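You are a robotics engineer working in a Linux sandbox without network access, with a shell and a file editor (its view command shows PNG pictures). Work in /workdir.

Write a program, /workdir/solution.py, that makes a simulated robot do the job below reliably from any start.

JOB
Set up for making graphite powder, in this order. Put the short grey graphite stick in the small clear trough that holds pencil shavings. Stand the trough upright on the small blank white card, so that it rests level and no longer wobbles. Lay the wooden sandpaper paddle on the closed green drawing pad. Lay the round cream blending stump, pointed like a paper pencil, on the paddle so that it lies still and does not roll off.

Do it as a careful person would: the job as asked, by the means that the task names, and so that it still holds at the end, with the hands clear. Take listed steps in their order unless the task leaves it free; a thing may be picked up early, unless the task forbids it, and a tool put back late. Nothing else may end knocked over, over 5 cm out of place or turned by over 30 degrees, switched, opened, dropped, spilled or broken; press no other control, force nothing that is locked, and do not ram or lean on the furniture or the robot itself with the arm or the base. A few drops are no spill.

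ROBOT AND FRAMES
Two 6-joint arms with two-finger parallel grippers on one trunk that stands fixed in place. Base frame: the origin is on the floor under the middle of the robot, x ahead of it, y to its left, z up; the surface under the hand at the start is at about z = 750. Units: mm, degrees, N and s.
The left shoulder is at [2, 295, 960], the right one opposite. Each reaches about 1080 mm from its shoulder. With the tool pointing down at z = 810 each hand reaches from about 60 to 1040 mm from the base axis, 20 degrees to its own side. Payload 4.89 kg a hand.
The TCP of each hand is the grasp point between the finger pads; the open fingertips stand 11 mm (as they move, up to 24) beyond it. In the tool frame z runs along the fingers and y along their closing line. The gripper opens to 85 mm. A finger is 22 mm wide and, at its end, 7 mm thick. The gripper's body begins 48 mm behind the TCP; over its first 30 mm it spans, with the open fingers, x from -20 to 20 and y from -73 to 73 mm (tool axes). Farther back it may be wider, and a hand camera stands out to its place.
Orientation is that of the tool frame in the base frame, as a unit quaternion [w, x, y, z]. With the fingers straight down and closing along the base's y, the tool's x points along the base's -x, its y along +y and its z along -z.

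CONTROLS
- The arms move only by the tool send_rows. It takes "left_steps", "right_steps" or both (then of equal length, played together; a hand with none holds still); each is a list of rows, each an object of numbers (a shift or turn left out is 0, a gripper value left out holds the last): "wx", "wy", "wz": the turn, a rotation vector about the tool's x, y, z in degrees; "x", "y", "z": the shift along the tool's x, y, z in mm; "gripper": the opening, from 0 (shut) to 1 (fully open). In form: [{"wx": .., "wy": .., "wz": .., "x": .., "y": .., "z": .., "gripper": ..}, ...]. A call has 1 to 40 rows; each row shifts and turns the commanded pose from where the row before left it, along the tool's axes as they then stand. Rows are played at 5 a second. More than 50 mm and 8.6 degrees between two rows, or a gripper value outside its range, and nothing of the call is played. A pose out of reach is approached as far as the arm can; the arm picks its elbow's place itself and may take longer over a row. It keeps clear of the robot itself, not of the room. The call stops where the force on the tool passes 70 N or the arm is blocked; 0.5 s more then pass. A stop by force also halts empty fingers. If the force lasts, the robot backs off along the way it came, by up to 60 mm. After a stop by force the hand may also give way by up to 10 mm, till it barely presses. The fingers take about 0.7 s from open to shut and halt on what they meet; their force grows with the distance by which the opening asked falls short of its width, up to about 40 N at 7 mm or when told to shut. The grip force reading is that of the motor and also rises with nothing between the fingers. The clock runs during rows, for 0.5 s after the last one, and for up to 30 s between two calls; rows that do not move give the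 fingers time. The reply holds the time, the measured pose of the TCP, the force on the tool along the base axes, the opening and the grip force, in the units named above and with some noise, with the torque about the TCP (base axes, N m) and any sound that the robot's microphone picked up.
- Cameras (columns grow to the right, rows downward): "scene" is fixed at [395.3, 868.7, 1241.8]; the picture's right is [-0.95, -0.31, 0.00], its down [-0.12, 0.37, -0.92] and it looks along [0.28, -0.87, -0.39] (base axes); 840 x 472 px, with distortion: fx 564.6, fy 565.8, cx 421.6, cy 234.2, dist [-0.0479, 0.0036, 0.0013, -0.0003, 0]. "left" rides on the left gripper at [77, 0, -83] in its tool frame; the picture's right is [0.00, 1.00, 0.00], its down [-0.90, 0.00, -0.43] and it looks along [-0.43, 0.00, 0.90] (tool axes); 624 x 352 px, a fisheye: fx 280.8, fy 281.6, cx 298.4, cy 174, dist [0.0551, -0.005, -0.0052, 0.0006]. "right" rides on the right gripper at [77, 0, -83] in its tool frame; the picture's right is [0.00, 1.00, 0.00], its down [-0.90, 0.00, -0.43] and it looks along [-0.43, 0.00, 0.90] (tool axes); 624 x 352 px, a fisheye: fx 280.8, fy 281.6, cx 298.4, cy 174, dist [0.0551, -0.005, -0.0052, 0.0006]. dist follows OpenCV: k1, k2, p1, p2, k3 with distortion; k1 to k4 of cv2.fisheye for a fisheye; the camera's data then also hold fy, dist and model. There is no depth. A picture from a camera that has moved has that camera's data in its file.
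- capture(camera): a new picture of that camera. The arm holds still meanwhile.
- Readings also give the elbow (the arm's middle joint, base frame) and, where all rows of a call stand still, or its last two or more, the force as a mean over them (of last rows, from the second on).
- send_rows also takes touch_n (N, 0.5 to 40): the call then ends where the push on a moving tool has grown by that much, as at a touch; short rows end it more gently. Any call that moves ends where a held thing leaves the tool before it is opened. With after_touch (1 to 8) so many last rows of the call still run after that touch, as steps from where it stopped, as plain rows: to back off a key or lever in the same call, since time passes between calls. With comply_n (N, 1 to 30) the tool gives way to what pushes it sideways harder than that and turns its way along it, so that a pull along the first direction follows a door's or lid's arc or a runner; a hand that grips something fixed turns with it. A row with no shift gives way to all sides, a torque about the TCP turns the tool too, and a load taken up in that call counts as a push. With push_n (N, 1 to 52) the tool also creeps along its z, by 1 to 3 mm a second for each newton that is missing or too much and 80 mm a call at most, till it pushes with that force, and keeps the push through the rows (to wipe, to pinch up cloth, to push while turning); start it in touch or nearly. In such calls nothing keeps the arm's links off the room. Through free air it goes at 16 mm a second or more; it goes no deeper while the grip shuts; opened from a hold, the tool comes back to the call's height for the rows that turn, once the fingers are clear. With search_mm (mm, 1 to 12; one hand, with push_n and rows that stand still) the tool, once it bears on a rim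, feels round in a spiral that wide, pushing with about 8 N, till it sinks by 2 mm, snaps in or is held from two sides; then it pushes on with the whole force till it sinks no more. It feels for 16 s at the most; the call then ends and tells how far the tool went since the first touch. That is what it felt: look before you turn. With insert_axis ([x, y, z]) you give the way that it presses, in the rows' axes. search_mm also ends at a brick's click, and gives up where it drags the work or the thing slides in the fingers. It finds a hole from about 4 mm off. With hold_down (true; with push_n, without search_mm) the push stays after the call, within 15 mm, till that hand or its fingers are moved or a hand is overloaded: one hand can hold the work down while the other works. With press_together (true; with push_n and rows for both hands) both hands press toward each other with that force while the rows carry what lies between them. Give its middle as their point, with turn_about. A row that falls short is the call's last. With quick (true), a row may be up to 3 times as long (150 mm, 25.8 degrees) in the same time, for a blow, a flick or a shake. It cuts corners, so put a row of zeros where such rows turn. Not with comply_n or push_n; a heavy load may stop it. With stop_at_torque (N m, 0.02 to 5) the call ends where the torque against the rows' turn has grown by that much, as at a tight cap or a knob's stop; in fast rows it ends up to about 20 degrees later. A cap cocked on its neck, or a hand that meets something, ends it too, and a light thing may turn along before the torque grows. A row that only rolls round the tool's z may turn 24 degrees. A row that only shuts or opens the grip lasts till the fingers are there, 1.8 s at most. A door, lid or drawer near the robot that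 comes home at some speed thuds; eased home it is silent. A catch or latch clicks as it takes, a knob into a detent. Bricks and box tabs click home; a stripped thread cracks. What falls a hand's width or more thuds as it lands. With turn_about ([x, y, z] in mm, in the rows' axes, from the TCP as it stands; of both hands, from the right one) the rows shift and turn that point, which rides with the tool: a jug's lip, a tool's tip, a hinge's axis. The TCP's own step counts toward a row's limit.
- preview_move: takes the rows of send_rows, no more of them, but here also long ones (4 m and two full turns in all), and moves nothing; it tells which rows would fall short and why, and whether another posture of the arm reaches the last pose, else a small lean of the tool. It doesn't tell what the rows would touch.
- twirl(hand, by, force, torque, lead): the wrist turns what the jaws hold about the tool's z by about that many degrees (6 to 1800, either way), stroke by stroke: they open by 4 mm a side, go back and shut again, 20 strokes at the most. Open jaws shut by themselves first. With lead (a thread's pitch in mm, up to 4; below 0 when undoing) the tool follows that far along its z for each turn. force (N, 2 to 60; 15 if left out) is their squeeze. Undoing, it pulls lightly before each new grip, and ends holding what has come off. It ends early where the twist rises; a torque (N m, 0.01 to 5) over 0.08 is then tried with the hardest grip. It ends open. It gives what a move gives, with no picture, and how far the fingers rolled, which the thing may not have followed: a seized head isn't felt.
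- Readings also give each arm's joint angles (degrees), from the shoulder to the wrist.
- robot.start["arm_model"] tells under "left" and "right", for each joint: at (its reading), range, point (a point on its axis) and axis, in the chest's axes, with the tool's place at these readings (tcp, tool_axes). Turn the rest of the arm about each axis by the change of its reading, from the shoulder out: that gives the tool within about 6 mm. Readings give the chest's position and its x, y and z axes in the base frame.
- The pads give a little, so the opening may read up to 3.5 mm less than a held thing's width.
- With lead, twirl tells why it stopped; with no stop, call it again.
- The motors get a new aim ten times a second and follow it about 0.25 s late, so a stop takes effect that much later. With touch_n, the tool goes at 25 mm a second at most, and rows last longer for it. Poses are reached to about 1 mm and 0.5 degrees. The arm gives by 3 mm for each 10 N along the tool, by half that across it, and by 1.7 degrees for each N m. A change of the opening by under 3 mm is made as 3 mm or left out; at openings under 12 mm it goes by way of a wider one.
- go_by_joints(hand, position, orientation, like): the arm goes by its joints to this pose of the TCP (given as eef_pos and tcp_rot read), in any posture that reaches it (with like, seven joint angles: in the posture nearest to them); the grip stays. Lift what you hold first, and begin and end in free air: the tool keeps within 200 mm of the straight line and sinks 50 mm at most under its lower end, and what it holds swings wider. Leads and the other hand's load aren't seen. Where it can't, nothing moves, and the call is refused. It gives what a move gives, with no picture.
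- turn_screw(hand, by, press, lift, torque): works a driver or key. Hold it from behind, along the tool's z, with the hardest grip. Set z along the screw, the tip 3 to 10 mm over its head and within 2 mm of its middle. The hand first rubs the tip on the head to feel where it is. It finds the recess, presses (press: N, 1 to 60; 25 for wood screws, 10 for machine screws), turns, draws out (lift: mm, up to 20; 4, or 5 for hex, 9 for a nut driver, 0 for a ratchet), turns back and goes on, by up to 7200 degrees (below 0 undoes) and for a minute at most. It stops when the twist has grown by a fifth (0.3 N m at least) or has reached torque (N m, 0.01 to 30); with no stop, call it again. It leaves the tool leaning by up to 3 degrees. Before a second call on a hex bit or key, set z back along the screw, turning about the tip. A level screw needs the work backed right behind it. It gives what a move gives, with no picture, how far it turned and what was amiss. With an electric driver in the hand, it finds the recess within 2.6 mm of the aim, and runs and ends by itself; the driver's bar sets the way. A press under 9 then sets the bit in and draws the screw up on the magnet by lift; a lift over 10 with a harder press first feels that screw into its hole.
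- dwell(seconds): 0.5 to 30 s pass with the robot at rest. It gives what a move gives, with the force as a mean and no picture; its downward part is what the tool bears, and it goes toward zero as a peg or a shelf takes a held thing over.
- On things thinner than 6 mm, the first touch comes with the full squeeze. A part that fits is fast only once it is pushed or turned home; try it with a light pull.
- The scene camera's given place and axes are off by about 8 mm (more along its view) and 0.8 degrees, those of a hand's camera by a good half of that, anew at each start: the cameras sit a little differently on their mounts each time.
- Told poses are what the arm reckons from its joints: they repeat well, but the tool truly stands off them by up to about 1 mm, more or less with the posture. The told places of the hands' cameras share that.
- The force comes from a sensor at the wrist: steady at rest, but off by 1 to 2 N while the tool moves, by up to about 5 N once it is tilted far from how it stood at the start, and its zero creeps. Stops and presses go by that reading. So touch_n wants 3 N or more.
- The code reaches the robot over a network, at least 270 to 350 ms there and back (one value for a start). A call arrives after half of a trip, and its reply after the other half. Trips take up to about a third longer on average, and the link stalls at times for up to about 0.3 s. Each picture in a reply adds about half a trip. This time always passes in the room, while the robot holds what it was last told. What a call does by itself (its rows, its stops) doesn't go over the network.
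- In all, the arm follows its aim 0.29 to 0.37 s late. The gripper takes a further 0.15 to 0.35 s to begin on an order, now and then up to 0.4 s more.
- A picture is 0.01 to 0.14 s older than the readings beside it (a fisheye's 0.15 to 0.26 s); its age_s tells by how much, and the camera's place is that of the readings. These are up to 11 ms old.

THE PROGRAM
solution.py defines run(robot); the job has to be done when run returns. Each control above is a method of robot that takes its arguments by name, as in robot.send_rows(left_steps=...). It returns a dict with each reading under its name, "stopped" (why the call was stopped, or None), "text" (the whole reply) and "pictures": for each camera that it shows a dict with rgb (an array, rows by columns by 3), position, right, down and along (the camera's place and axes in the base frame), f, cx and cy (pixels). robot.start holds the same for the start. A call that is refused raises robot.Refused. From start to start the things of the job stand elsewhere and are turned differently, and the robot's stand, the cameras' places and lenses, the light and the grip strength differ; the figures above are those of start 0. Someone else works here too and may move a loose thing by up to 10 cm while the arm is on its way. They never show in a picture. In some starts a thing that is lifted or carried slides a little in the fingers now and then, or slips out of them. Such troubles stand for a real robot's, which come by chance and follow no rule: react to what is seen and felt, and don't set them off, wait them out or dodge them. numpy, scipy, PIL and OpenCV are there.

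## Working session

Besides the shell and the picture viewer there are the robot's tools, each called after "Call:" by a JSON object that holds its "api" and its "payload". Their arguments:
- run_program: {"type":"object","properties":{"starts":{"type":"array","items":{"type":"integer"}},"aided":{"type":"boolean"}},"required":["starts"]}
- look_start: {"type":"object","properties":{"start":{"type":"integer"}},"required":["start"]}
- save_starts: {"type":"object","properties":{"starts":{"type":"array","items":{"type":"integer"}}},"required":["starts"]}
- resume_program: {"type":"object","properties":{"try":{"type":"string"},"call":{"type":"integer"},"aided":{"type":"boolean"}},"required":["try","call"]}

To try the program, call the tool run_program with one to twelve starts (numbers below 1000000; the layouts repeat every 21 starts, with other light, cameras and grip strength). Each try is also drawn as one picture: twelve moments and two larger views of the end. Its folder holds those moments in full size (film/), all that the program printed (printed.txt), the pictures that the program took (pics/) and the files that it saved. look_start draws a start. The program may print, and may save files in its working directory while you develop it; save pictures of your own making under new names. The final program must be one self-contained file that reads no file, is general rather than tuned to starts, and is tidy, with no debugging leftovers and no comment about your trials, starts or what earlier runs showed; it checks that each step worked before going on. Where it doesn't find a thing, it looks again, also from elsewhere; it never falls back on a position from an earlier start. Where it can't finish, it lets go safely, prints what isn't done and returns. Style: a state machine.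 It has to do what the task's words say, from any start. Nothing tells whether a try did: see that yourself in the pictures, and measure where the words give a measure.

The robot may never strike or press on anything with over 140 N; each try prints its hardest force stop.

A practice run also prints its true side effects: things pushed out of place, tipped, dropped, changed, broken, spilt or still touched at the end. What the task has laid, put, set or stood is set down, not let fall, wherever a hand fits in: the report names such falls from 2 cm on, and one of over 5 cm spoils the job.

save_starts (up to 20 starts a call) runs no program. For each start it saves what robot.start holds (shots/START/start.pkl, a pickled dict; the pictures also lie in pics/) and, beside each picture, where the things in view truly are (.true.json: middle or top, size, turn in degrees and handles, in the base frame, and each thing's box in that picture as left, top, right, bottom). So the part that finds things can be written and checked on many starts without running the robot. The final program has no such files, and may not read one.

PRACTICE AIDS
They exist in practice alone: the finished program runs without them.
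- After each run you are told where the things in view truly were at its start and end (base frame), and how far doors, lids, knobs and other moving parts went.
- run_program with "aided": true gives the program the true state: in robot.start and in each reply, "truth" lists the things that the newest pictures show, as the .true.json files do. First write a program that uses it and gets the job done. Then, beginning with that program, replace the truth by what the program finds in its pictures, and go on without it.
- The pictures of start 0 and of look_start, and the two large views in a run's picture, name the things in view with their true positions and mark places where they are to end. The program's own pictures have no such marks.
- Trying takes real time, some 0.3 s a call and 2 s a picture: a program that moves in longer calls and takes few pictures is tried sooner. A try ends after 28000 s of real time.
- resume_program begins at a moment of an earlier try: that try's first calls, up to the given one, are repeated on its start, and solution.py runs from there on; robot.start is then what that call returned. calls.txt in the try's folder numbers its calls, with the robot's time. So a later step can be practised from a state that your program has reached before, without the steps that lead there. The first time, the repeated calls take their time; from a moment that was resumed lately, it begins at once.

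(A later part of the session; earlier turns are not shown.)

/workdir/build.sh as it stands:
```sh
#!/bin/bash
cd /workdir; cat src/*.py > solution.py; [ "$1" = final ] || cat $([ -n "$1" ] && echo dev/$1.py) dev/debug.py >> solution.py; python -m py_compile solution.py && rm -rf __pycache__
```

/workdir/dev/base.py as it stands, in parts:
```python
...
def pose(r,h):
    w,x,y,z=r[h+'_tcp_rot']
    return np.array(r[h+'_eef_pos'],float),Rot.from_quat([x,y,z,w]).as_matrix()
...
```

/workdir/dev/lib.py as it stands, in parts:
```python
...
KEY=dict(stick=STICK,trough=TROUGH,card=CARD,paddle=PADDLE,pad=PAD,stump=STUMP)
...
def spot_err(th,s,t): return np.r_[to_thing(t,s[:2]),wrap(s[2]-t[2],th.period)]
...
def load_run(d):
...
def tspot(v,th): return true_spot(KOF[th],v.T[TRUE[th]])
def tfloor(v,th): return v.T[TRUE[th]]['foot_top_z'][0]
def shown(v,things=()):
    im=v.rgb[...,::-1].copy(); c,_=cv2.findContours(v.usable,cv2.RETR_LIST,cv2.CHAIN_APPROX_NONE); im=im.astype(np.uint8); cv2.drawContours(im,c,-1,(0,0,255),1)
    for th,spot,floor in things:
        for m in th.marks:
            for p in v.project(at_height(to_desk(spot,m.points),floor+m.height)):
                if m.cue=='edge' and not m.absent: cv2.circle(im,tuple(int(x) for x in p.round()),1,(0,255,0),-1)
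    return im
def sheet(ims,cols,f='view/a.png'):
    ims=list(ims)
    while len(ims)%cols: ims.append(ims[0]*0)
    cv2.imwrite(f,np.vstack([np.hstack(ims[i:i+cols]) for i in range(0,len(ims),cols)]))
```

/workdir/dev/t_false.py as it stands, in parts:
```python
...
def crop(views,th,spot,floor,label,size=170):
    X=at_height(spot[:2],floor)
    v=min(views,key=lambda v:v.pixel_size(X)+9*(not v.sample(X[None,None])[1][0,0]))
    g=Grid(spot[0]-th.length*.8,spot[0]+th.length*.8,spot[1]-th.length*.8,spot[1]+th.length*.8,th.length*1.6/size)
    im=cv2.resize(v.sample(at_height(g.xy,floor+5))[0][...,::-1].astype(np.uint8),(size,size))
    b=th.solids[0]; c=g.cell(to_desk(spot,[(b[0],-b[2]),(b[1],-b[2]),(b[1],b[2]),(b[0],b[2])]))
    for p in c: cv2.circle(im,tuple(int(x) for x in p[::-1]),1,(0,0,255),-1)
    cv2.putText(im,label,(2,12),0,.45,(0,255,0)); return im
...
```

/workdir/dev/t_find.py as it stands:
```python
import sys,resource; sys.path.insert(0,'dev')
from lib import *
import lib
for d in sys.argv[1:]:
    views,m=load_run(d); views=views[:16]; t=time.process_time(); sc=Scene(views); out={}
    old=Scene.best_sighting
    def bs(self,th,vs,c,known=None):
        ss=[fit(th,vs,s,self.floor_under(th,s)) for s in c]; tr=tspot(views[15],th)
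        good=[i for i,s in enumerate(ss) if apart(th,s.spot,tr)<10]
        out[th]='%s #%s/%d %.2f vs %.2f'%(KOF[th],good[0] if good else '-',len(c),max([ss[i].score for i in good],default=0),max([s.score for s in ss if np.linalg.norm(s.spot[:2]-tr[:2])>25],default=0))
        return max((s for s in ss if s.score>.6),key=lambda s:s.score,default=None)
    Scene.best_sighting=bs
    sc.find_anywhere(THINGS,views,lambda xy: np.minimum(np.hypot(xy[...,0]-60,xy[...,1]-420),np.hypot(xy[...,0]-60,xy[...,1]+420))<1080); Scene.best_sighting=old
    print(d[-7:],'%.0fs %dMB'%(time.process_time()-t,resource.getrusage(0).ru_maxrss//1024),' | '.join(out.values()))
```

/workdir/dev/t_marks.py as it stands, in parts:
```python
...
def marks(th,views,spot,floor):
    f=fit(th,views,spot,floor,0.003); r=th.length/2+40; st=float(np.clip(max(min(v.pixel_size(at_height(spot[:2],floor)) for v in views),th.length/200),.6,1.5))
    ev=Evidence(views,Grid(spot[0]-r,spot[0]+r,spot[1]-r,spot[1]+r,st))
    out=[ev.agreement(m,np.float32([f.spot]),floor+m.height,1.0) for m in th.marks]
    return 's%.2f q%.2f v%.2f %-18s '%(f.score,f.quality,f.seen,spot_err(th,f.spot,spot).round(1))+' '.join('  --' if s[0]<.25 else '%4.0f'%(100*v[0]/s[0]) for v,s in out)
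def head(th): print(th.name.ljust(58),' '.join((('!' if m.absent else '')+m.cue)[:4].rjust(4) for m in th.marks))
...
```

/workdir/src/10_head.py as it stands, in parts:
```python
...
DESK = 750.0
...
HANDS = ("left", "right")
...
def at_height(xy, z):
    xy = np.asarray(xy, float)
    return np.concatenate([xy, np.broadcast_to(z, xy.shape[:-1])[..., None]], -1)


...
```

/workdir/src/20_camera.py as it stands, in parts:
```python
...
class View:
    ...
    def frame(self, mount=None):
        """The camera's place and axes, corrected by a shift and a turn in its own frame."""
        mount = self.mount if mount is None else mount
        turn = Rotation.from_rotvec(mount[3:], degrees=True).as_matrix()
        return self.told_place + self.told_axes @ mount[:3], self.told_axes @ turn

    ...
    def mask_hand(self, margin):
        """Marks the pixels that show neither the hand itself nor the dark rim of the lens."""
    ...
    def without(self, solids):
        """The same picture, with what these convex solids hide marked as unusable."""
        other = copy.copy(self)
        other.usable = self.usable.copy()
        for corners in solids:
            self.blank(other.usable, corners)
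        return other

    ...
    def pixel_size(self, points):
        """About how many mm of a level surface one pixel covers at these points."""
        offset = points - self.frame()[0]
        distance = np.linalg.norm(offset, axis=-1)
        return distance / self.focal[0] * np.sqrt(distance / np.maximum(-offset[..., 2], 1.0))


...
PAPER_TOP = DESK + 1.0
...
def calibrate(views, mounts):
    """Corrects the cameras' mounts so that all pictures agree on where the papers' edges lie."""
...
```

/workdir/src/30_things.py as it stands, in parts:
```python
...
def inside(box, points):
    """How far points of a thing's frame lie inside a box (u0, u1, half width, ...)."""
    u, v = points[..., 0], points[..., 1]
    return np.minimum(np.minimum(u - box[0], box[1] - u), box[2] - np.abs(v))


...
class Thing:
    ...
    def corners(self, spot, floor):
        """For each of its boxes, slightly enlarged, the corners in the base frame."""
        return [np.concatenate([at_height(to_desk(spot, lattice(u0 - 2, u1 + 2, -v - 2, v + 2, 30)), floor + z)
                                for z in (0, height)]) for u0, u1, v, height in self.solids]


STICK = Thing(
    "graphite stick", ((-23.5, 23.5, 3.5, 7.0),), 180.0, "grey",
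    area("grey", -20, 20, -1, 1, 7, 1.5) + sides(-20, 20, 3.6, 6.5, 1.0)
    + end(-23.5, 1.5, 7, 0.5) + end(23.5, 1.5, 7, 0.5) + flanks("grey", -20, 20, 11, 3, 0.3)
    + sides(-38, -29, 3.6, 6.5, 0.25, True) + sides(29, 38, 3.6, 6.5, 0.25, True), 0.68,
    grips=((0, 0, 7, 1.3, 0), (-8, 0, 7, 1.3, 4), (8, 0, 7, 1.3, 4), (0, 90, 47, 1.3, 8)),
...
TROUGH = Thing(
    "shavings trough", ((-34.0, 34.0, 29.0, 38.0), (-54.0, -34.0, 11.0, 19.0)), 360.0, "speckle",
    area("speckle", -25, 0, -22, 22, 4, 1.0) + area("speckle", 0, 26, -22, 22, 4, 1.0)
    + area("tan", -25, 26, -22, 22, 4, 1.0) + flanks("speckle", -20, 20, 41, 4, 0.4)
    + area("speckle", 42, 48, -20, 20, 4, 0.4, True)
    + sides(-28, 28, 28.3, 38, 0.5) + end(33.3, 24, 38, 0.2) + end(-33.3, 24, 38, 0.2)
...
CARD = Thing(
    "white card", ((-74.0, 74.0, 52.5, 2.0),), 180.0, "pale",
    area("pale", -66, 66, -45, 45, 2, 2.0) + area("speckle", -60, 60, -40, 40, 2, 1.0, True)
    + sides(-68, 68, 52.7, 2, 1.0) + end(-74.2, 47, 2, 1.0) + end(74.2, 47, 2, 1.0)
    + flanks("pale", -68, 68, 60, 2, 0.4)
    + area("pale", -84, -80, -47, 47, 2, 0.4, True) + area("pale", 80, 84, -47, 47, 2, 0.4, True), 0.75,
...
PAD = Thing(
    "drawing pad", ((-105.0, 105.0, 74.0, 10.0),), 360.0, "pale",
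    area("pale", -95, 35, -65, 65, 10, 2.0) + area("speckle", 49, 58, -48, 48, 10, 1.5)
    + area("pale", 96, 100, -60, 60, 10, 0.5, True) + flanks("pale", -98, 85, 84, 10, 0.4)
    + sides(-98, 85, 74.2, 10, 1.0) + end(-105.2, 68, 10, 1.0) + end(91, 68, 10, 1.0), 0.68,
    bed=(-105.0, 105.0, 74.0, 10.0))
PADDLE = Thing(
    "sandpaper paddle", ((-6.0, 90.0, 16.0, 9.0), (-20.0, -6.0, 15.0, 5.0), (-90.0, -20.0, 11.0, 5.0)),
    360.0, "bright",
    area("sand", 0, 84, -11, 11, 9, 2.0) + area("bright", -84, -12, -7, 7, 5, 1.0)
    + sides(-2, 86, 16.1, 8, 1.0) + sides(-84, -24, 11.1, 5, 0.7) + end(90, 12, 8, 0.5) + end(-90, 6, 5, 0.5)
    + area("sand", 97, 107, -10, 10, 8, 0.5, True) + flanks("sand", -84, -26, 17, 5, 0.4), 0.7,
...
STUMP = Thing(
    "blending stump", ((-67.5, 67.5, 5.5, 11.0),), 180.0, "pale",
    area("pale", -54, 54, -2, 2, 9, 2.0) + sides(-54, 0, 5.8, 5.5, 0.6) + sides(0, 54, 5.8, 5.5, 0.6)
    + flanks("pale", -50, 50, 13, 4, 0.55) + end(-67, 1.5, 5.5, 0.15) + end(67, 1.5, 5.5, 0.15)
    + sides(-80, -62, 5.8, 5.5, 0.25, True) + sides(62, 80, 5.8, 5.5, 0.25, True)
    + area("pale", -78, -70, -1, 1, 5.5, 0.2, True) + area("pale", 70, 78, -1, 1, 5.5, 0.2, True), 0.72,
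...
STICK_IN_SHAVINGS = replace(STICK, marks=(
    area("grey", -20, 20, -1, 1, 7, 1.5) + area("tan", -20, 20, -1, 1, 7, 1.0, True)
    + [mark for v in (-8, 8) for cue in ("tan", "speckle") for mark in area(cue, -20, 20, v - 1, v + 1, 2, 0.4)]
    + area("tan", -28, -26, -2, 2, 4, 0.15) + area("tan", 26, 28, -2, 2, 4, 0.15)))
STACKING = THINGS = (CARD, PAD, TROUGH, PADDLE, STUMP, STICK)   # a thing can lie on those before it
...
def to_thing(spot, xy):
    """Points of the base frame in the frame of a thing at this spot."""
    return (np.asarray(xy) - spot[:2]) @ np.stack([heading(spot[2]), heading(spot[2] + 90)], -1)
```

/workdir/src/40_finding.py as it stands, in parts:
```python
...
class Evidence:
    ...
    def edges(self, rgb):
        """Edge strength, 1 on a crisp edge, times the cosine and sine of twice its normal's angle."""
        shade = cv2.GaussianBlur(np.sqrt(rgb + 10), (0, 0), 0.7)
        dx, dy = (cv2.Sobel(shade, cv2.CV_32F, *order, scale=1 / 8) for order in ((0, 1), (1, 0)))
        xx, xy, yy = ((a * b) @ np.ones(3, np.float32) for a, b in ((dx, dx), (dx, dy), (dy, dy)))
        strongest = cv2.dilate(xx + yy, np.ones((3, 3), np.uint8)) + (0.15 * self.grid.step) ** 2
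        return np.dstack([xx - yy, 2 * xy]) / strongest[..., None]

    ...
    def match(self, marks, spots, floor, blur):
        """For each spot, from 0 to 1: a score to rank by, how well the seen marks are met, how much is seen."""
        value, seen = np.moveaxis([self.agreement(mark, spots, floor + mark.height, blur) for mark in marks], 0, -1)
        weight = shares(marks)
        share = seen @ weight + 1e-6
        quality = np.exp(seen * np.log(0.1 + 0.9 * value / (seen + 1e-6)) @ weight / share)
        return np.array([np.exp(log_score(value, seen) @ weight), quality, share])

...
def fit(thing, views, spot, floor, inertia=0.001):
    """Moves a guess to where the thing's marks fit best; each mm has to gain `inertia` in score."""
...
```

```bash
cd /workdir && cat dev/t_marks.py dev/t_false.py; cat > dev/t_low.py <<'E'
import sys,re,glob,collections
rows=collections.defaultdict(list)
for d in sys.argv[1:]:
    st=None
    for l in open(d+'/out.txt'):
        if not l.startswith(' '): st=l.split()[0]; cur=' '.join(l.split()[1:3]); pic=l.split()[-1]
        m=re.match(r'\s+see (\w+ \w+) (\d+) (NONE|s(\S+) q(\S+) v(\S+))(.*)',l)
        if m:
            e=re.search(r'err \[(.*)\]',l); e=[float(x) for x in e.group(1).split()] if e else [0,0,0]
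            rows[m.group(1),st].append((float(m.group(5) or 0),d.split('/')[-1],pic,e))
import numpy as np
for k,v in sorted(rows.items()):
    q=np.array([x[0] for x in v]); e=np.abs(np.array([x[3] for x in v])); w=min(v)
    print('%-17s %-12s n%3d none %2d  q min %.2f p20 %.2f med %.2f | err max %s | worst %s %s'%(*k,len(v),(q==0).sum(),q[q>0].min() if (q>0).any() else 0,np.percentile(q,20),np.median(q),e.max(0),w[1],w[2]))
E
python dev/t_low.py runs/012* runs/013*
```

```text
import sys; sys.path.insert(0,'dev')
from lib import *
def marks(th,views,spot,floor):
    f=fit(th,views,spot,floor,0.003); r=th.length/2+40; st=float(np.clip(max(min(v.pixel_size(at_height(spot[:2],floor)) for v in views),th.length/200),.6,1.5))
    ev=Evidence(views,Grid(spot[0]-r,spot[0]+r,spot[1]-r,spot[1]+r,st))
    out=[ev.agreement(m,np.float32([f.spot]),floor+m.height,1.0) for m in th.marks]
    return 's%.2f q%.2f v%.2f %-18s '%(f.score,f.quality,f.seen,spot_err(th,f.spot,spot).round(1))+' '.join('  --' if s[0]<.25 else '%4.0f'%(100*v[0]/s[0]) for v,s in out)
def head(th): print(th.name.ljust(58),' '.join((('!' if m.absent else '')+m.cue)[:4].rjust(4) for m in th.marks))
if __name__=='__main__':
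    G=pickle.load(open('dev/gt.pkl','rb'))
    runs=[load_run(f'runs/007_start{s}')[0] for s in (0,1,4,6)]
    v6,m6,_=load_log('runs/006_start6/log.pkl')
    for h in HANDS: m6[h][:]=G[6][h]
    T={}
    for v in v6:
        v.mask_hand(1.5); T.update({t['name']:t for t in v.truth}); v.T=dict(T)
    for th in (TROUGH,STICK):
        head(th)
        for s,views in zip((0,1,4,6),runs):
            print(s,'survey'.ljust(16),marks(th,views[:16],tspot(views[15],th),DESK))
            for i,v in list(enumerate(views))[16:22 if s in(0,4) else 18]:
                w=v
                if v.tag=='aim' and v.thing is not th: w=v.without(v.thing.corners(*v.grip.spot(v.pose)))
                if th is TROUGH and v.tag=='approach' and v.thing is STICK: continue
                print(s,(v.tag+' '+v.thing.name[-6:])[:16].ljust(16),marks(th,[w],tspot(v,th),tfloor(v,th)))
        for v in v6:
            if v.tag=='after shavings tray': print(6,v.tag[:16],marks(th,[v],tspot(v,th),tfloor(v,th)))
    for th,tags in ((CARD,['after shavings tray']),(PAD,['after sandpaper lead pointer','over sandpaper lead pointer','wait']),(PADDLE,['after sandpaper lead pointer','over blending stump','wait']),(STUMP,['over blending stump','wait'])):
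        head(th)
        for s,views in zip((0,1,4,6),runs): print(s,'survey'.ljust(16),marks(th,views[:16],tspot(views[15],th),DESK))
        for tag in tags:
            v=[v for v in v6 if v.tag==tag][0]
            w=v.without([b for o in STACKING[STACKING.index(th)+1:] for b in o.corners(tspot(v,o),tfloor(v,o))])
            print(6,tag[:16].ljust(16),marks(th,[w],tspot(v,th),tfloor(v,th)))
import sys; sys.path.insert(0,'dev')
from lib import *
def crop(views,th,spot,floor,label,size=170):
    X=at_height(spot[:2],floor)
    v=min(views,key=lambda v:v.pixel_size(X)+9*(not v.sample(X[None,None])[1][0,0]))
    g=Grid(spot[0]-th.length*.8,spot[0]+th.length*.8,spot[1]-th.length*.8,spot[1]+th.length*.8,th.length*1.6/size)
    im=cv2.resize(v.sample(at_height(g.xy,floor+5))[0][...,::-1].astype(np.uint8),(size,size))
    b=th.solids[0]; c=g.cell(to_desk(spot,[(b[0],-b[2]),(b[1],-b[2]),(b[1],b[2]),(b[0],b[2])]))
    for p in c: cv2.circle(im,tuple(int(x) for x in p[::-1]),1,(0,0,255),-1)
    cv2.putText(im,label,(2,12),0,.45,(0,255,0)); return im
if __name__=='__main__':
  ims={th:[] for th in (STICK,STUMP,CARD,PADDLE)}
  for d in sys.argv[1:]:
    views,m=load_run(d); views=views[:16]; sc=Scene(views)
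    old=Scene.best_sighting
    def bs(self,th,vs,c,known=None):
        ss=sorted([fit(th,vs,s,self.floor_under(th,s)) for s in c],key=lambda s:-s.score); tr=tspot(views[15],th)
        bad=[s for s in ss if np.linalg.norm(s.spot[:2]-tr[:2])>25]
        if th in ims:
            for s in bad[:3 if th is STICK else 2 if th is STUMP else 1]: ims[th].append(crop(vs,th,s.spot,DESK,'%.2f %d,%d'%(s.score,*s.spot[:2])))
        return ss[0]
    Scene.best_sighting=bs
    sc.find_anywhere(THINGS,views,lambda xy: np.minimum(np.hypot(xy[...,0]-60,xy[...,1]-420),np.hypot(xy[...,0]-60,xy[...,1]+420))<1080); Scene.best_sighting=old
  sheet(sum(ims.values(),[]),9)
blending stump    approach     n 15 none  0  q min 0.85 p20 0.86 med 0.88 | err max [6.3 1.  0.5] | worst 013_start14 25
blending stump    review       n 66 none  0  q min 0.70 p20 0.75 med 0.79 | err max [6.5 1.7 1.4] | worst 013_start16 31
blending stump    survey       n 15 none  0  q min 0.83 p20 0.86 med 0.87 | err max [4.8 1.4 0.5] | worst 013_start16 2
blending stump    verify       n 15 none  0  q min 0.73 p20 0.79 med 0.82 | err max [5.9 1.3 0.9] | worst 013_start15 28
blending stump    watch        n 28 none  0  q min 0.72 p20 0.78 med 0.81 | err max [8.9 2.7 0.8] | worst 012_start1 35
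drawing pad       aim          n 15 none  0  q min 0.69 p20 0.73 med 0.78 | err max [2.4 1.9 1.2] | worst 013_start13 23
drawing pad       review       n 66 none 38  q min 0.62 p20 0.00 med 0.00 | err max [1.4 1.  0.6] | worst 013_start16 100
drawing pad       survey       n 15 none  0  q min 0.72 p20 0.86 med 0.88 | err max [1.5 1.4 0.6] | worst 013_start16 2
drawing pad       verify       n 14 none  0  q min 0.72 p20 0.79 med 0.82 | err max [1.5 1.  0.6] | worst 013_start15 25
graphite stick    approach     n 16 none  0  q min 0.78 p20 0.85 med 0.86 | err max [1.5 0.8 1.1] | worst 013_start13 16
graphite stick    inspect      n  1 none  0  q min 0.87 p20 0.87 med 0.87 | err max [0.1 0.  0.6] | worst 012_start3 16
graphite stick    review       n 28 none  0  q min 0.78 p20 0.90 med 0.95 | err max [1.3 1.3 5.9] | worst 013_start13 28
graphite stick    survey       n 15 none  0  q min 0.71 p20 0.80 med 0.85 | err max [1.5 0.8 1.1] | worst 013_start13 2
graphite stick    verify       n 15 none  0  q min 0.63 p20 0.96 med 0.97 | err max [2.  1.6 1.7] | worst 013_start13 18
sandpaper paddle  aim          n 15 none  0  q min 0.72 p20 0.84 med 0.86 | err max [1.3 4.7 1.4] | worst 013_start16 29
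sandpaper paddle  approach     n 19 none  1  q min 0.84 p20 0.86 med 0.89 | err max [1.9 0.9 0.6] | worst 013_start16 23
sandpaper paddle  inspect      n  1 none  0  q min 0.86 p20 0.86 med 0.86 | err max [0.4 0.8 0.1] | worst 012_start1 22
sandpaper paddle  review       n 66 none  6  q min 0.66 p20 0.67 med 0.70 | err max [4.4 4.  2.2] | worst 013_start16 37
sandpaper paddle  search_near  n  5 none  0  q min 0.83 p20 0.84 med 0.87 | err max [1.5 1.3 0.5] | worst 012_start1 26
sandpaper paddle  survey       n 15 none  0  q min 0.84 p20 0.87 med 0.88 | err max [1.8 0.9 1. ] | worst 012_start1 2
sandpaper paddle  verify       n 29 none  0  q min 0.66 p20 0.83 med 0.85 | err max [5.8 1.5 0.8] | worst 013_start15 25
shavings trough   aim          n 15 none  0  q min 0.60 p20 0.67 med 0.70 | err max [1.7 2.1 2.6] | worst 012_start9 17
shavings trough   approach     n 15 none  0  q min 0.61 p20 0.67 med 0.72 | err max [2.4 1.3 1. ] | worst 013_start13 19
shavings trough   review       n 28 none  0  q min 0.57 p20 0.68 med 0.71 | err max [1.8 1.9 1.1] | worst 012_start9 28
shavings trough   search_near  n  1 none  0  q min 0.69 p20 0.69 med 0.69 | err max [0.2 0.2 0.2] | worst 013_start15 22
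shavings trough   survey       n 15 none  0  q min 0.69 p20 0.71 med 0.73 | err max [1.6 1.3 1.4] | worst 013_start13 2
shavings trough   verify       n 30 none  1  q min 0.62 p20 0.66 med 0.71 | err max [2.  1.8 1.4] | worst 013_start15 21
white card        aim          n 15 none  0  q min 0.79 p20 0.89 med 0.91 | err max [0.9 1.5 0.7] | worst 012_start11 20
white card        review       n 28 none  0  q min 0.85 p20 0.88 med 0.88 | err max [0.9 1.2 0.5] | worst 012_start1 33
white card        survey       n 15 none  0  q min 0.87 p20 0.88 med 0.89 | err max [1.3 0.8 0.4] | worst 012_start1 2
white card        verify       n 15 none  0  q min 0.84 p20 0.88 med 0.89 | err max [1.1 1.2 0.6] | worst 012_start1 21
```

```bash
cd /workdir && sed -n '70,84p' runs/013_start19/calls.txt | cut -c1-260; ls runs/013_start19; cat > dev/t_s.py <<'E'
import sys; sys.path.insert(0,'dev')
from lib import *
from t_marks import marks,head
d=sys.argv[1]; idx=[int(i) for i in sys.argv[2].split(',')]; views,m=load_run(d)
def un(v,th):
    return v.without([b for o in STACKING[STACKING.index(th)+1:] if TRUE[o] in v.T and th.bed and inside(th.bed,to_thing(tspot(v,th),tspot(v,o)[:2]))>0 for b in o.corners(tspot(v,o),tfloor(v,o))])
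for k in sys.argv[3:]:
    th=KEY[k]; head(th)
    for i in idx:
        v=views[i]; print(('%d %s'%(i,v.tag)).ljust(18),marks(th,[un(v,th)],tspot(v,th),tfloor(v,th)))
sheet([shown(un(views[i],KEY[sys.argv[3]]),[(KEY[k],tspot(views[i],KEY[k]),tfloor(views[i],KEY[k])) for k in sys.argv[3:4]]) for i in idx],2)
E
python dev/t_s.py runs/013_start16 29,30,32,33,34,35 pad paddle stump
```

```text
70 156.4 s send_rows
71 164.2 s send_rows
72 164.6 s capture
73 167.4 s send_rows
74 168.8 s send_rows
75 171.0 s send_rows
76 173.9 s dwell
77 183.0 s send_rows
78 184.8 s send_rows
79 189.7 s send_rows
80 190.9 s send_rows
81 191.2 s capture
82 195.4 s send_rows
83 200.4 s send_rows
84 200.7 s capture
calls.txt
film
film.png
log.pkl
out.txt
pics
printed.txt
solution.py
drawing pad                                                pale spec !pal !pal !pal edge edge edge edge
29 aim             s0.54 q0.48 v0.54 [ 1.8  3.6 -0.2]    100   --   --    0   94    0   78   76   --
30 verify          s0.64 q0.65 v0.81 [-4.6  1.8  0.5]    100   93   97    8  100   36   76   21   94
32 review          s0.56 q0.55 v0.86 [0.7 0.7 1. ]       100   54   55    9  100   31   60   36   36
33 review          s0.62 q0.62 v0.80 [-2.2  1.1  1.2]    100   83   99    8  100   39   61   24   56
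34 review          s0.62 q0.60 v0.68 [ 2.2 -2.5  0.1]    100   65   --    0  100   42   81   87    4
35 review          s0.67 q0.68 v0.79 [-4.6 -1.5  0.5]     98   89  100   10  100   47   83   14   87
sandpaper paddle                                           sand brig edge edge edge edge edge edge !san !san !san
29 aim             s0.69 q0.72 v0.82 [ 0. -5.  0.]        99  100   40   75   67   12   73   --   99   --  100
30 verify          s0.71 q0.80 v0.65 [ 6.  -1.8 -0.2]    100  100   62   75   49   62   --   82  100  100  100
32 review          s0.66 q0.74 v0.55 [ 1.2 -2.8 -0.6]     --  100   78   92   61   27   --   39  100  100  100
33 review          s0.69 q0.76 v0.63 [ 4.3 -1.8  0. ]     --  100   64   69   42   61   --   74  100  100  100
34 review          s0.70 q0.78 v0.66 [-3.2  0.7 -0.2]     --  100   70   78   52   58   --   62   --  100  100
35 review          s0.72 q0.85 v0.59 [3.7 2.8 0.6]        99  100   --   71   64   67   56   89  100  100  100
blending stump                                             pale edge edge edge edge !pal !pal edge edge !edg !edg !edg !edg !pal !pal
29 aim             s0.69 q0.80 v0.55 [-2.4  1.5 -0.3]     88   68   77   70   --   95  100   40    0   83   90   53   --  100  100
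30 verify          s0.79 q0.79 v1.00 [-2.8  0.7  0. ]     99   73   87   77   85   92   47   50   26  100  100   93   72    0  100
32 review          s0.81 q0.81 v1.00 [-5.5  1.1  0.7]     99   71   80   74   90   71   86   41    0  100  100   80   96  100   26
33 review          s0.79 q0.79 v0.97 [-2.2  0.7  0. ]    100   72   83   78   87   92   44   16   19  100  100  100   72    0   76
34 review          s0.85 q0.85 v1.00 [ 1.2 -1.8  0.4]     99   73   89   76   83   94   60   24   32  100  100  100   74   97  100
35 review          s0.81 q0.81 v1.00 [-3.2 -2.5  0.3]     90   80   93   82   95  100   65   21   51  100  100  100   41    4  100
```

View /workdir/view/a.png

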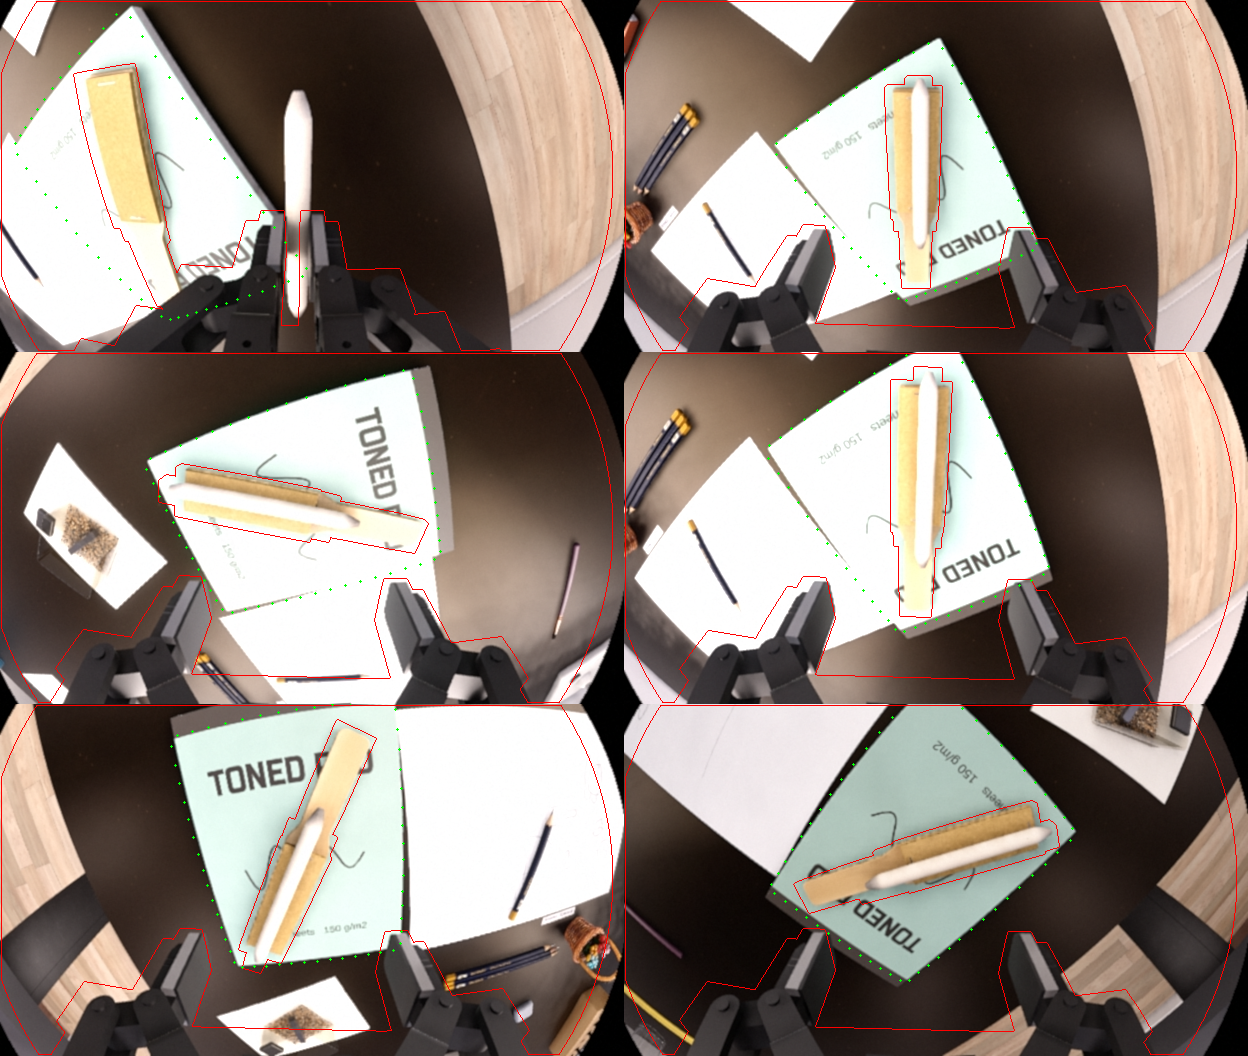

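```bash
cd /workdir && cat > dev/t_cal2.py <<'E'
import sys; sys.path.insert(0,'dev')
from lib import *
def where(v):
    p,a=v.frame(); r=v.edges[0]@a.T
    return p[:2]+r[:,:2]/r[:,2:]*(PAPER_TOP-p[2])
def close_err(views):
    out={h:[] for h in HANDS}
    for v in views[16:38]:
        if v.tag not in('approach','verify','review','search_near'): continue
        v.mask_hand(1.5)
        for th in (CARD,PADDLE,STICK,STUMP):
            if TRUE[th] not in v.T: continue
            s,fl=tspot(v,th),tfloor(v,th)
            if np.linalg.norm(s[:2]-v.pose[:2])>70 or (th is STICK and fl>DESK+1.5): continue
            w=v.without([b for o in STACKING[STACKING.index(th)+1:] if TRUE[o] in v.T and th.bed and inside(th.bed,to_thing(s,tspot(v,o)[:2]))>0 for b in o.corners(tspot(v,o),tfloor(v,o))])
            f=fit(th,[w],s,fl); e=spot_err(th,f.spot,s)
            if f.quality>.7: out[v.hand].append(abs(e[1]) if th in(STUMP,) else np.hypot(*e[:2]))
    return ' '.join('%s %.1f/%.1f'%(h[0],np.mean(e),np.max(e)) for h,e in out.items() if e)
if __name__=='__main__':
  for d in sys.argv[1:]:
    views,m=load_run(d); print(d,'as run',close_err(views),m)
    for h in HANDS: m[h][:]=0
    for v in views[:16]: v.mask_hand(6); v.edges=None
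    calibrate(views[:16],m); pad=tspot(views[15],PAD); n=[]
    for v in views[:16]:
        on=inside((-125,125,94),to_thing(pad,where(v)))>0; n.append((int(on.sum()),len(on)))
        v.edges=tuple(e[~on] for e in v.edges)
    calibrate(views[:16],m); print('   no pad',close_err(views),m,sum(a for a,b in n),sum(b for a,b in n))
E
python dev/t_cal2.py runs/013_start16 runs/013_start15 runs/013_start13 runs/013_start19 runs/012_start9
```

```text
runs/013_start16 as run l 2.7/6.3 r 0.5/1.0 {'left': array([ 5.01, -6.83, -4.89, -0.26, -0.56, -0.48]), 'right': array([ 2.13, -1.73, -6.17, -0.55,  0.48, -0.44])}
   no pad l 0.8/1.8 r 0.3/0.8 {'left': array([ 1.92, -3.89, -8.96, -0.14, -0.  , -0.22]), 'right': array([ 2.56, -1.56, -6.07, -0.55,  0.44, -0.39])} 591 2881
runs/013_start15 as run l 0.4/0.6 r 0.4/0.9 {'left': array([ 2.15,  0.67,  4.97, -0.22, -0.09, -0.25]), 'right': array([-0.84, -0.1 ,  1.79,  0.12, -0.23,  0.25])}
   no pad l 0.3/0.4 r 0.4/0.9 {'left': array([ 1.69,  0.83,  4.74, -0.2 , -0.03, -0.25]), 'right': array([-0.88, -0.08,  1.81,  0.13, -0.23,  0.25])} 446 4156
runs/013_start13 as run l 0.7/1.1 r 1.1/1.5 {'left': array([ 3.05,  2.4 ,  7.93, -0.33,  0.67, -0.26]), 'right': array([ 1.75,  1.69,  2.14, -0.11,  0.95, -0.35])}
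   no pad l 0.7/1.1 r 1.3/1.7 {'left': array([ 2.9 ,  2.33,  7.59, -0.37,  0.7 , -0.24]), 'right': array([ 1.53,  1.57,  2.06, -0.13,  0.98, -0.35])} 637 3751
runs/013_start19 as run l 1.1/1.7 r 0.6/1.5 {'left': array([ 4.24,  3.99,  2.48, -0.33, -0.27,  0.34]), 'right': array([ 1.24,  0.37,  3.88,  0.34,  0.13, -0.04])}
   no pad l 0.7/1.3 r 0.8/1.5 {'left': array([ 3.01,  3.8 ,  1.24, -0.42, -0.08,  0.39]), 'right': array([ 1.  ,  0.11,  3.83,  0.3 ,  0.16, -0.03])} 786 3674
runs/012_start9 as run l 0.4/1.1 r 0.9/1.8 {'left': array([ 3.01, -1.09, -0.42,  0.32,  0.03, -0.02]), 'right': array([ 0.18,  2.09, 12.59,  0.03, -0.32, -0.19])}
   no pad l 0.5/1.0 r 0.9/1.4 {'left': array([ 2.71, -0.44, -1.06,  0.36,  0.11,  0.02]), 'right': array([-0.02,  2.34, 12.22,  0.06, -0.28, -0.16])} 648 4500
```

```bash
cd /workdir && cat > solution.py <<'E'
def run(robot):
    print(robot.start["text"][:1500])
    r = robot.dwell(seconds=0.5)
    print(r["text"][:600])
    robot.capture(camera="right")
E
```

```text
(no output)
```

Call:
{"api": "resume_program", "payload": {"try": "013_start19", "call": 73}}

```text
start 19: the program ran to its end; ended at 169 s after 2 calls; force stops 0; side effects: none; picture: runs/014_start19/film.png
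truly, at the start (base frame, mm): graphite stick middle [468.0, -466.0, 753.0], turned -19.0 degrees; shavings tray middle [559.0, -175.0, 769.0], turned -78.0 degrees; small mount board middle [568.0, -24.0, 751.0], turned 29.0 degrees; sandpaper lead pointer middle [789.0, -270.0, 754.0], turned -21.0 degrees; drawing pad middle [566.0, 311.0, 755.0], turned 161.0 degrees; blending stump middle [875.0, 578.0, 755.0], turned -24.0 degrees; sharpener crank middle [675.0, -626.0, 830.0], turned to 90.0 degrees (shut 0.0, open 360.0); shading study middle [880.0, -395.0, 751.0], turned -2.0 degrees; battery eraser middle [834.0, -144.0, 759.0], turned -6.0 degrees; eraser button middle [854.0, -146.0, 769.0], slid to -0.0 (shut 0.0, open 2.0); drawing pencil middle [857.0, 170.0, 754.0], turned 71.0 degrees; sketch sheet middle [875.0, 208.0, 750.0], its own corners [[726.0, 313.0, 750.0], [727.0, 103.0, 750.0], [1024.0, 103.0, 750.0], [1023.0, 313.0, 750.0]], 100% lying open; block eraser middle [800.0, -75.0, 756.0], turned 10.0 degrees; eraser nib middle [895.0, -151.0, 759.0], turned to -0.0 degrees (shut 0.0, open 360.0); drawing pencil middle [848.0, 54.0, 753.0], turned -1.0 degrees
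truly, at the end (base frame, mm): graphite stick middle [576.0, -26.0, 760.0], turned -17.0 degrees; shavings tray middle [563.0, -26.0, 771.0], turned -76.0 degrees; small mount board middle [568.0, -24.0, 751.0], turned 28.0 degrees; sandpaper lead pointer middle [567.0, 315.0, 764.0], turned -80.0 degrees; drawing pad middle [566.0, 311.0, 755.0], turned 161.0 degrees; blending stump middle [875.0, 578.0, 755.0], turned -24.0 degrees; drawing pencil middle [857.0, 170.0, 754.0], turned 71.0 degrees; sketch sheet middle [875.0, 208.0, 750.0], its own corners [[726.0, 313.0, 750.0], [727.0, 103.0, 750.0], [1024.0, 103.0, 750.0], [1023.0, 313.0, 750.0]], 100% lying open; blending brush middle [880.0, 500.0, 754.0], turned 0.0 degrees; drawing pencil middle [848.0, 54.0, 753.0], turned -1.0 degrees; drawing pencil middle [853.0, 46.0, 753.0], turned -1.0 degrees; drawing pencil middle [855.0, 39.0, 753.0], turned -1.0 degrees; paper slip middle [922.0, 95.0, 750.0], its own corners [[950.0, 101.0, 750.0], [893.0, 100.0, 750.0], [893.0, 90.0, 750.0], [950.0, 90.0, 750.0]], 100% lying open; block eraser middle [800.0, -75.0, 756.0], turned 10.0 degrees
truly, parts that move: sharpener crank turns from 0 (shut) to 360 (open) degrees: 90 at the start, 90 to 90 on the way, 90 at the end; eraser button slides from 0 (shut) to 2 (open) mm: -0 at the start, -0 to -0 on the way, -0 at the end; eraser nib turns from 0 (shut) to 360 (open) degrees: -0 at the start, -0 to -0 on the way, -0 at the end; lamp switch turns from -9 (shut) to 9 (open) degrees: 9 at the start, 9 to 9 on the way, 9 at the end
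t: 167.4
left_eef_pos: [360.3, 599.8, 999.8]
left_tcp_rot: [0.001, -0.173, 0.985, 0.002]
left_wrist_force: [0.6, -0.3, -0.4]
left_wrist_torque: [0.05, 0.08, 0.0]
left_opening: 85.2
left_grasp_force: 0.0
left_joint angles: [-53.4, -20.9, 0.0, 128.1, 107.4, 90.1, -33.4]
left_elbow: [-25.1, 294.1, 1357.1]
right_eef_pos: [567.4, 301.7, 803.0]
right_tcp_rot: [0.002, 0.637, 0.771, 0.002]
right_wrist_force: [-0.4, -0.4, -0.2]
right_wrist_torque: [0.06, -0.06, -0.03]
right_opening: 24.0
right_grasp_force: 0.1
right_joint angles: [46.2, 66.2, 0.0, 36.6, 103.0, 90.3, 125.5]
right_elbow: [324.0, -133.9, 1131.0]
right joints allow a turn about the tool's z of: [50.0, -300.0]
chest position: [-0.1, 0.0, 959.9]
chest axes: [[1.0, 0.0, 0.0], [0.0, 1.0, 0.0], [0.0, 0.0, 1.0]]
t: 168.7
left_eef_pos: [360.3, 599.8, 999.8]
left_tcp_rot: [0.001, -0.173, 0.985, 0.002]
left_wrist_force: [0.6, -0.1, -0.1]
left_mean force: [0.54, -0.23, -0.23]
left_wrist_torque: [0.04, 0.09, 0.0]
left_opening: 85.2
left_grasp_force: 0.0
left_joint angles: [-53.4, -20.9, 0.0, 128.1, 107.4, 90.1, -33.5]
left_elbow: [-25.1, 294.1, 1357.1]
right_eef_pos: [567.4, 301.7, 803.0]
right_tcp_rot: [0.002, 0.637, 0.771, 0.002]
right_wrist_force: [-0.5, -0.7, -0.3]
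right_mean force: [-0.47, -0.66, -0.23]
right_wrist_torque: [0.09, -0.05, -0.03]
right_opening: 28.0
right_grasp_force: 0.0
right_joint ang
```

```bash
cd /workdir && ./build.sh; (python dev/t_find.py runs/012_start{1,3,4,5,9,11} runs/013_start12 > /tmp/a.txt &  python dev/t_find.py runs/013_start{13,14,15,16,17,18,19,20} > /tmp/b.txt; wait); cat /tmp/a.txt /tmp/b.txt
```

```text
_start1 9s 577MB card #0/6 0.87 vs 0.66 | pad #0/5 0.77 vs 0.48 | trough #0/6 0.70 vs 0.37 | paddle #0/5 0.83 vs 0.61 | stump #0/6 0.85 vs 0.68 | stick #0/7 0.82 vs 0.60
_start3 9s 583MB card #0/6 0.89 vs 0.65 | pad #0/6 0.88 vs 0.48 | trough #0/6 0.74 vs 0.37 | paddle #0/5 0.90 vs 0.64 | stump #0/6 0.87 vs 0.70 | stick #0/7 0.85 vs 0.58
_start4 10s 588MB card #0/6 0.90 vs 0.65 | pad #0/6 0.90 vs 0.54 | trough #0/6 0.74 vs 0.38 | paddle #0/6 0.90 vs 0.56 | stump #0/6 0.87 vs 0.67 | stick #0/7 0.86 vs 0.64
_start5 8s 588MB card #0/6 0.90 vs 0.66 | pad #0/5 0.88 vs 0.47 | trough #0/6 0.73 vs 0.00 | paddle #0/5 0.87 vs 0.54 | stump #0/6 0.88 vs 0.68 | stick #0/6 0.84 vs 0.65
_start9 8s 588MB card #0/6 0.87 vs 0.64 | pad #0/5 0.88 vs 0.43 | trough #0/6 0.73 vs 0.37 | paddle #0/6 0.88 vs 0.64 | stump #0/6 0.91 vs 0.70 | stick #0/7 0.86 vs 0.63
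start11 9s 588MB card #0/6 0.90 vs 0.66 | pad #0/6 0.88 vs 0.47 | trough #0/6 0.71 vs 0.40 | paddle #0/5 0.90 vs 0.64 | stump #0/6 0.84 vs 0.68 | stick #0/7 0.87 vs 0.64
start12 9s 588MB card #0/6 0.90 vs 0.65 | pad #0/5 0.87 vs 0.48 | trough #0/6 0.73 vs 0.37 | paddle #0/6 0.87 vs 0.64 | stump #0/6 0.88 vs 0.70 | stick #0/7 0.85 vs 0.61
start13 9s 569MB card #0/6 0.89 vs 0.65 | pad #0/4 0.86 vs 0.40 | trough #0/6 0.69 vs 0.37 | paddle #0/5 0.85 vs 0.61 | stump #0/6 0.87 vs 0.69 | stick #2/6 0.71 vs 0.60
start14 9s 580MB card #0/6 0.89 vs 0.67 | pad #0/6 0.89 vs 0.51 | trough #0/6 0.74 vs 0.38 | paddle #0/4 0.89 vs 0.49 | stump #0/6 0.87 vs 0.67 | stick #0/7 0.80 vs 0.62
start15 9s 587MB card #0/6 0.88 vs 0.65 | pad #0/6 0.89 vs 0.46 | trough #0/6 0.72 vs 0.00 | paddle #0/5 0.88 vs 0.65 | stump #0/6 0.86 vs 0.67 | stick #0/7 0.80 vs 0.63
start16 9s 646MB card #0/6 0.88 vs 0.67 | pad #0/5 0.72 vs 0.43 | trough #0/6 0.74 vs 0.36 | paddle #0/6 0.87 vs 0.57 | stump #0/6 0.83 vs 0.65 | stick #0/7 0.84 vs 0.59
start17 8s 646MB card #0/6 0.89 vs 0.65 | pad #0/5 0.86 vs 0.43 | trough #0/6 0.71 vs 0.39 | paddle #0/6 0.88 vs 0.66 | stump #0/6 0.87 vs 0.70 | stick #0/7 0.83 vs 0.61
start18 9s 646MB card #0/6 0.89 vs 0.66 | pad #0/6 0.85 vs 0.52 | trough #0/6 0.73 vs 0.37 | paddle #0/5 0.88 vs 0.57 | stump #0/6 0.87 vs 0.71 | stick #0/7 0.87 vs 0.62
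start19 9s 646MB card #0/6 0.90 vs 0.67 | pad #0/6 0.86 vs 0.42 | trough #0/6 0.76 vs 0.36 | paddle #0/6 0.87 vs 0.61 | stump #0/6 0.89 vs 0.67 | stick #0/6 0.80 vs 0.64
start20 9s 646MB card #0/6 0.90 vs 0.68 | pad #0/6 0.90 vs 0.53 | trough #0/6 0.72 vs 0.36 | paddle #0/6 0.89 vs 0.66 | stump #0/6 0.86 vs 0.65 | stick #0/6 0.87 vs 0.62
```

```bash
cd /workdir && sed -i 's/^    for i in idx:$/    for i in idx:/' dev/t_s.py && python - <<'E'
import sys; sys.path.insert(0,'dev')
from lib import *
from t_marks import marks,head
from t_false import crop
ims=[]
views,m=load_run('runs/013_start13'); head(STICK)
print('survey'.ljust(18),marks(STICK,views[:16],tspot(views[15],STICK),DESK))
s=tspot(views[15],STICK)
for v in sorted(views[:16],key=lambda v:v.pixel_size(at_height(s[:2],DESK)))[:3]+[views[16]]:
    print(v.tag.ljust(18),marks(STICK,[v],s,DESK)); ims.append(crop([v],STICK,s,DESK,v.tag,250))
head(STICK_IN_SHAVINGS)
for i in (18,21,28):
    v=views[i]; print(v.tag.ljust(18),marks(STICK_IN_SHAVINGS,[v],tspot(v,STICK),tfloor(v,STICK))); ims.append(crop([v],TROUGH,tspot(v,TROUGH),tfloor(v,TROUGH),v.tag,250))
head(TROUGH)
for d,i in (('013_start13',19),('012_start9',17),('012_start9',28),('013_start15',21),('013_start15',22)):
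    views,m=load_run('runs/'+d); v=views[i]; w=v.without(STICK.corners(tspot(v,STICK),tfloor(v,STICK)))
    print(v.tag.ljust(18),marks(TROUGH,[w],tspot(v,TROUGH),tfloor(v,TROUGH))); ims.append(crop([v],TROUGH,tspot(v,TROUGH),tfloor(v,TROUGH),d[4:]+v.tag,250))
sheet(ims,4)
E
```

```text
graphite stick                                             grey edge edge edge edge !gre !gre !edg !edg !edg !edg
survey             s0.71 q0.71 v1.00 [-1.3  0.   0. ]     43   79   76   57   51  100  100  100  100  100  100
survey             s0.72 q0.72 v1.00 [-1.5  0.3  0. ]     42   78   76   60   65  100  100  100  100  100  100
start              s0.60 q0.76 v0.27 [-1.  -0.3  0. ]     --   75   --   55   --  100   --  100   98   --   --
survey             s0.55 q1.00 v0.00 [0. 0. 0.]           --   --   --   --   --   --   --   --   --   --   --
approach           s0.78 q0.78 v1.00 [-1.4 -0.4  0. ]     63   77   72   65   64  100  100  100  100  100  100
graphite stick                                             grey !tan  tan spec  tan spec  tan  tan
verify             s0.63 q0.63 v1.00 [-2.2 -0.   0. ]     56   20  100  100  100  100  100  100
verify             s0.57 q0.57 v1.00 [-0.3  1.8  0. ]     46   15  100   99  100   99  100  100
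review             s0.78 q0.78 v1.00 [0.7 1.2 0. ]        81   40  100  100  100   99  100  100
shavings trough                                            spec spec  tan !spe !spe !spe edge edge edge edge edge edge edge edge grey edge edge edge
approach           s0.61 q0.61 v0.87 [2.2 0.7 0. ]       100  100  100   99   96  100   59   59    0   26   44   45   52   65   11   55   46   69
aim                s0.60 q0.60 v1.00 [-0.  -1.7  0. ]     91   97   95  100   97   99   47   58   35   24   61   18   23    4   10   57   67   76
review             s0.57 q0.57 v0.87 [ 1.  -1.5 -0.5]     49   41   99  100  100  100   28   19    0    3   37   49   13   40  100   76   82   77
verify             s0.53 q0.52 v0.88 [0.  0.7 1.1]        71   53  100  100  100  100    0    8    0    4   29   21   28   36   97   70   63   71
search_near        s0.68 q0.69 v0.88 [-0.  -0.3  0. ]     65   61  100  100  100  100   46   72   25   16   34   42   45   37   94   72   70   73
```

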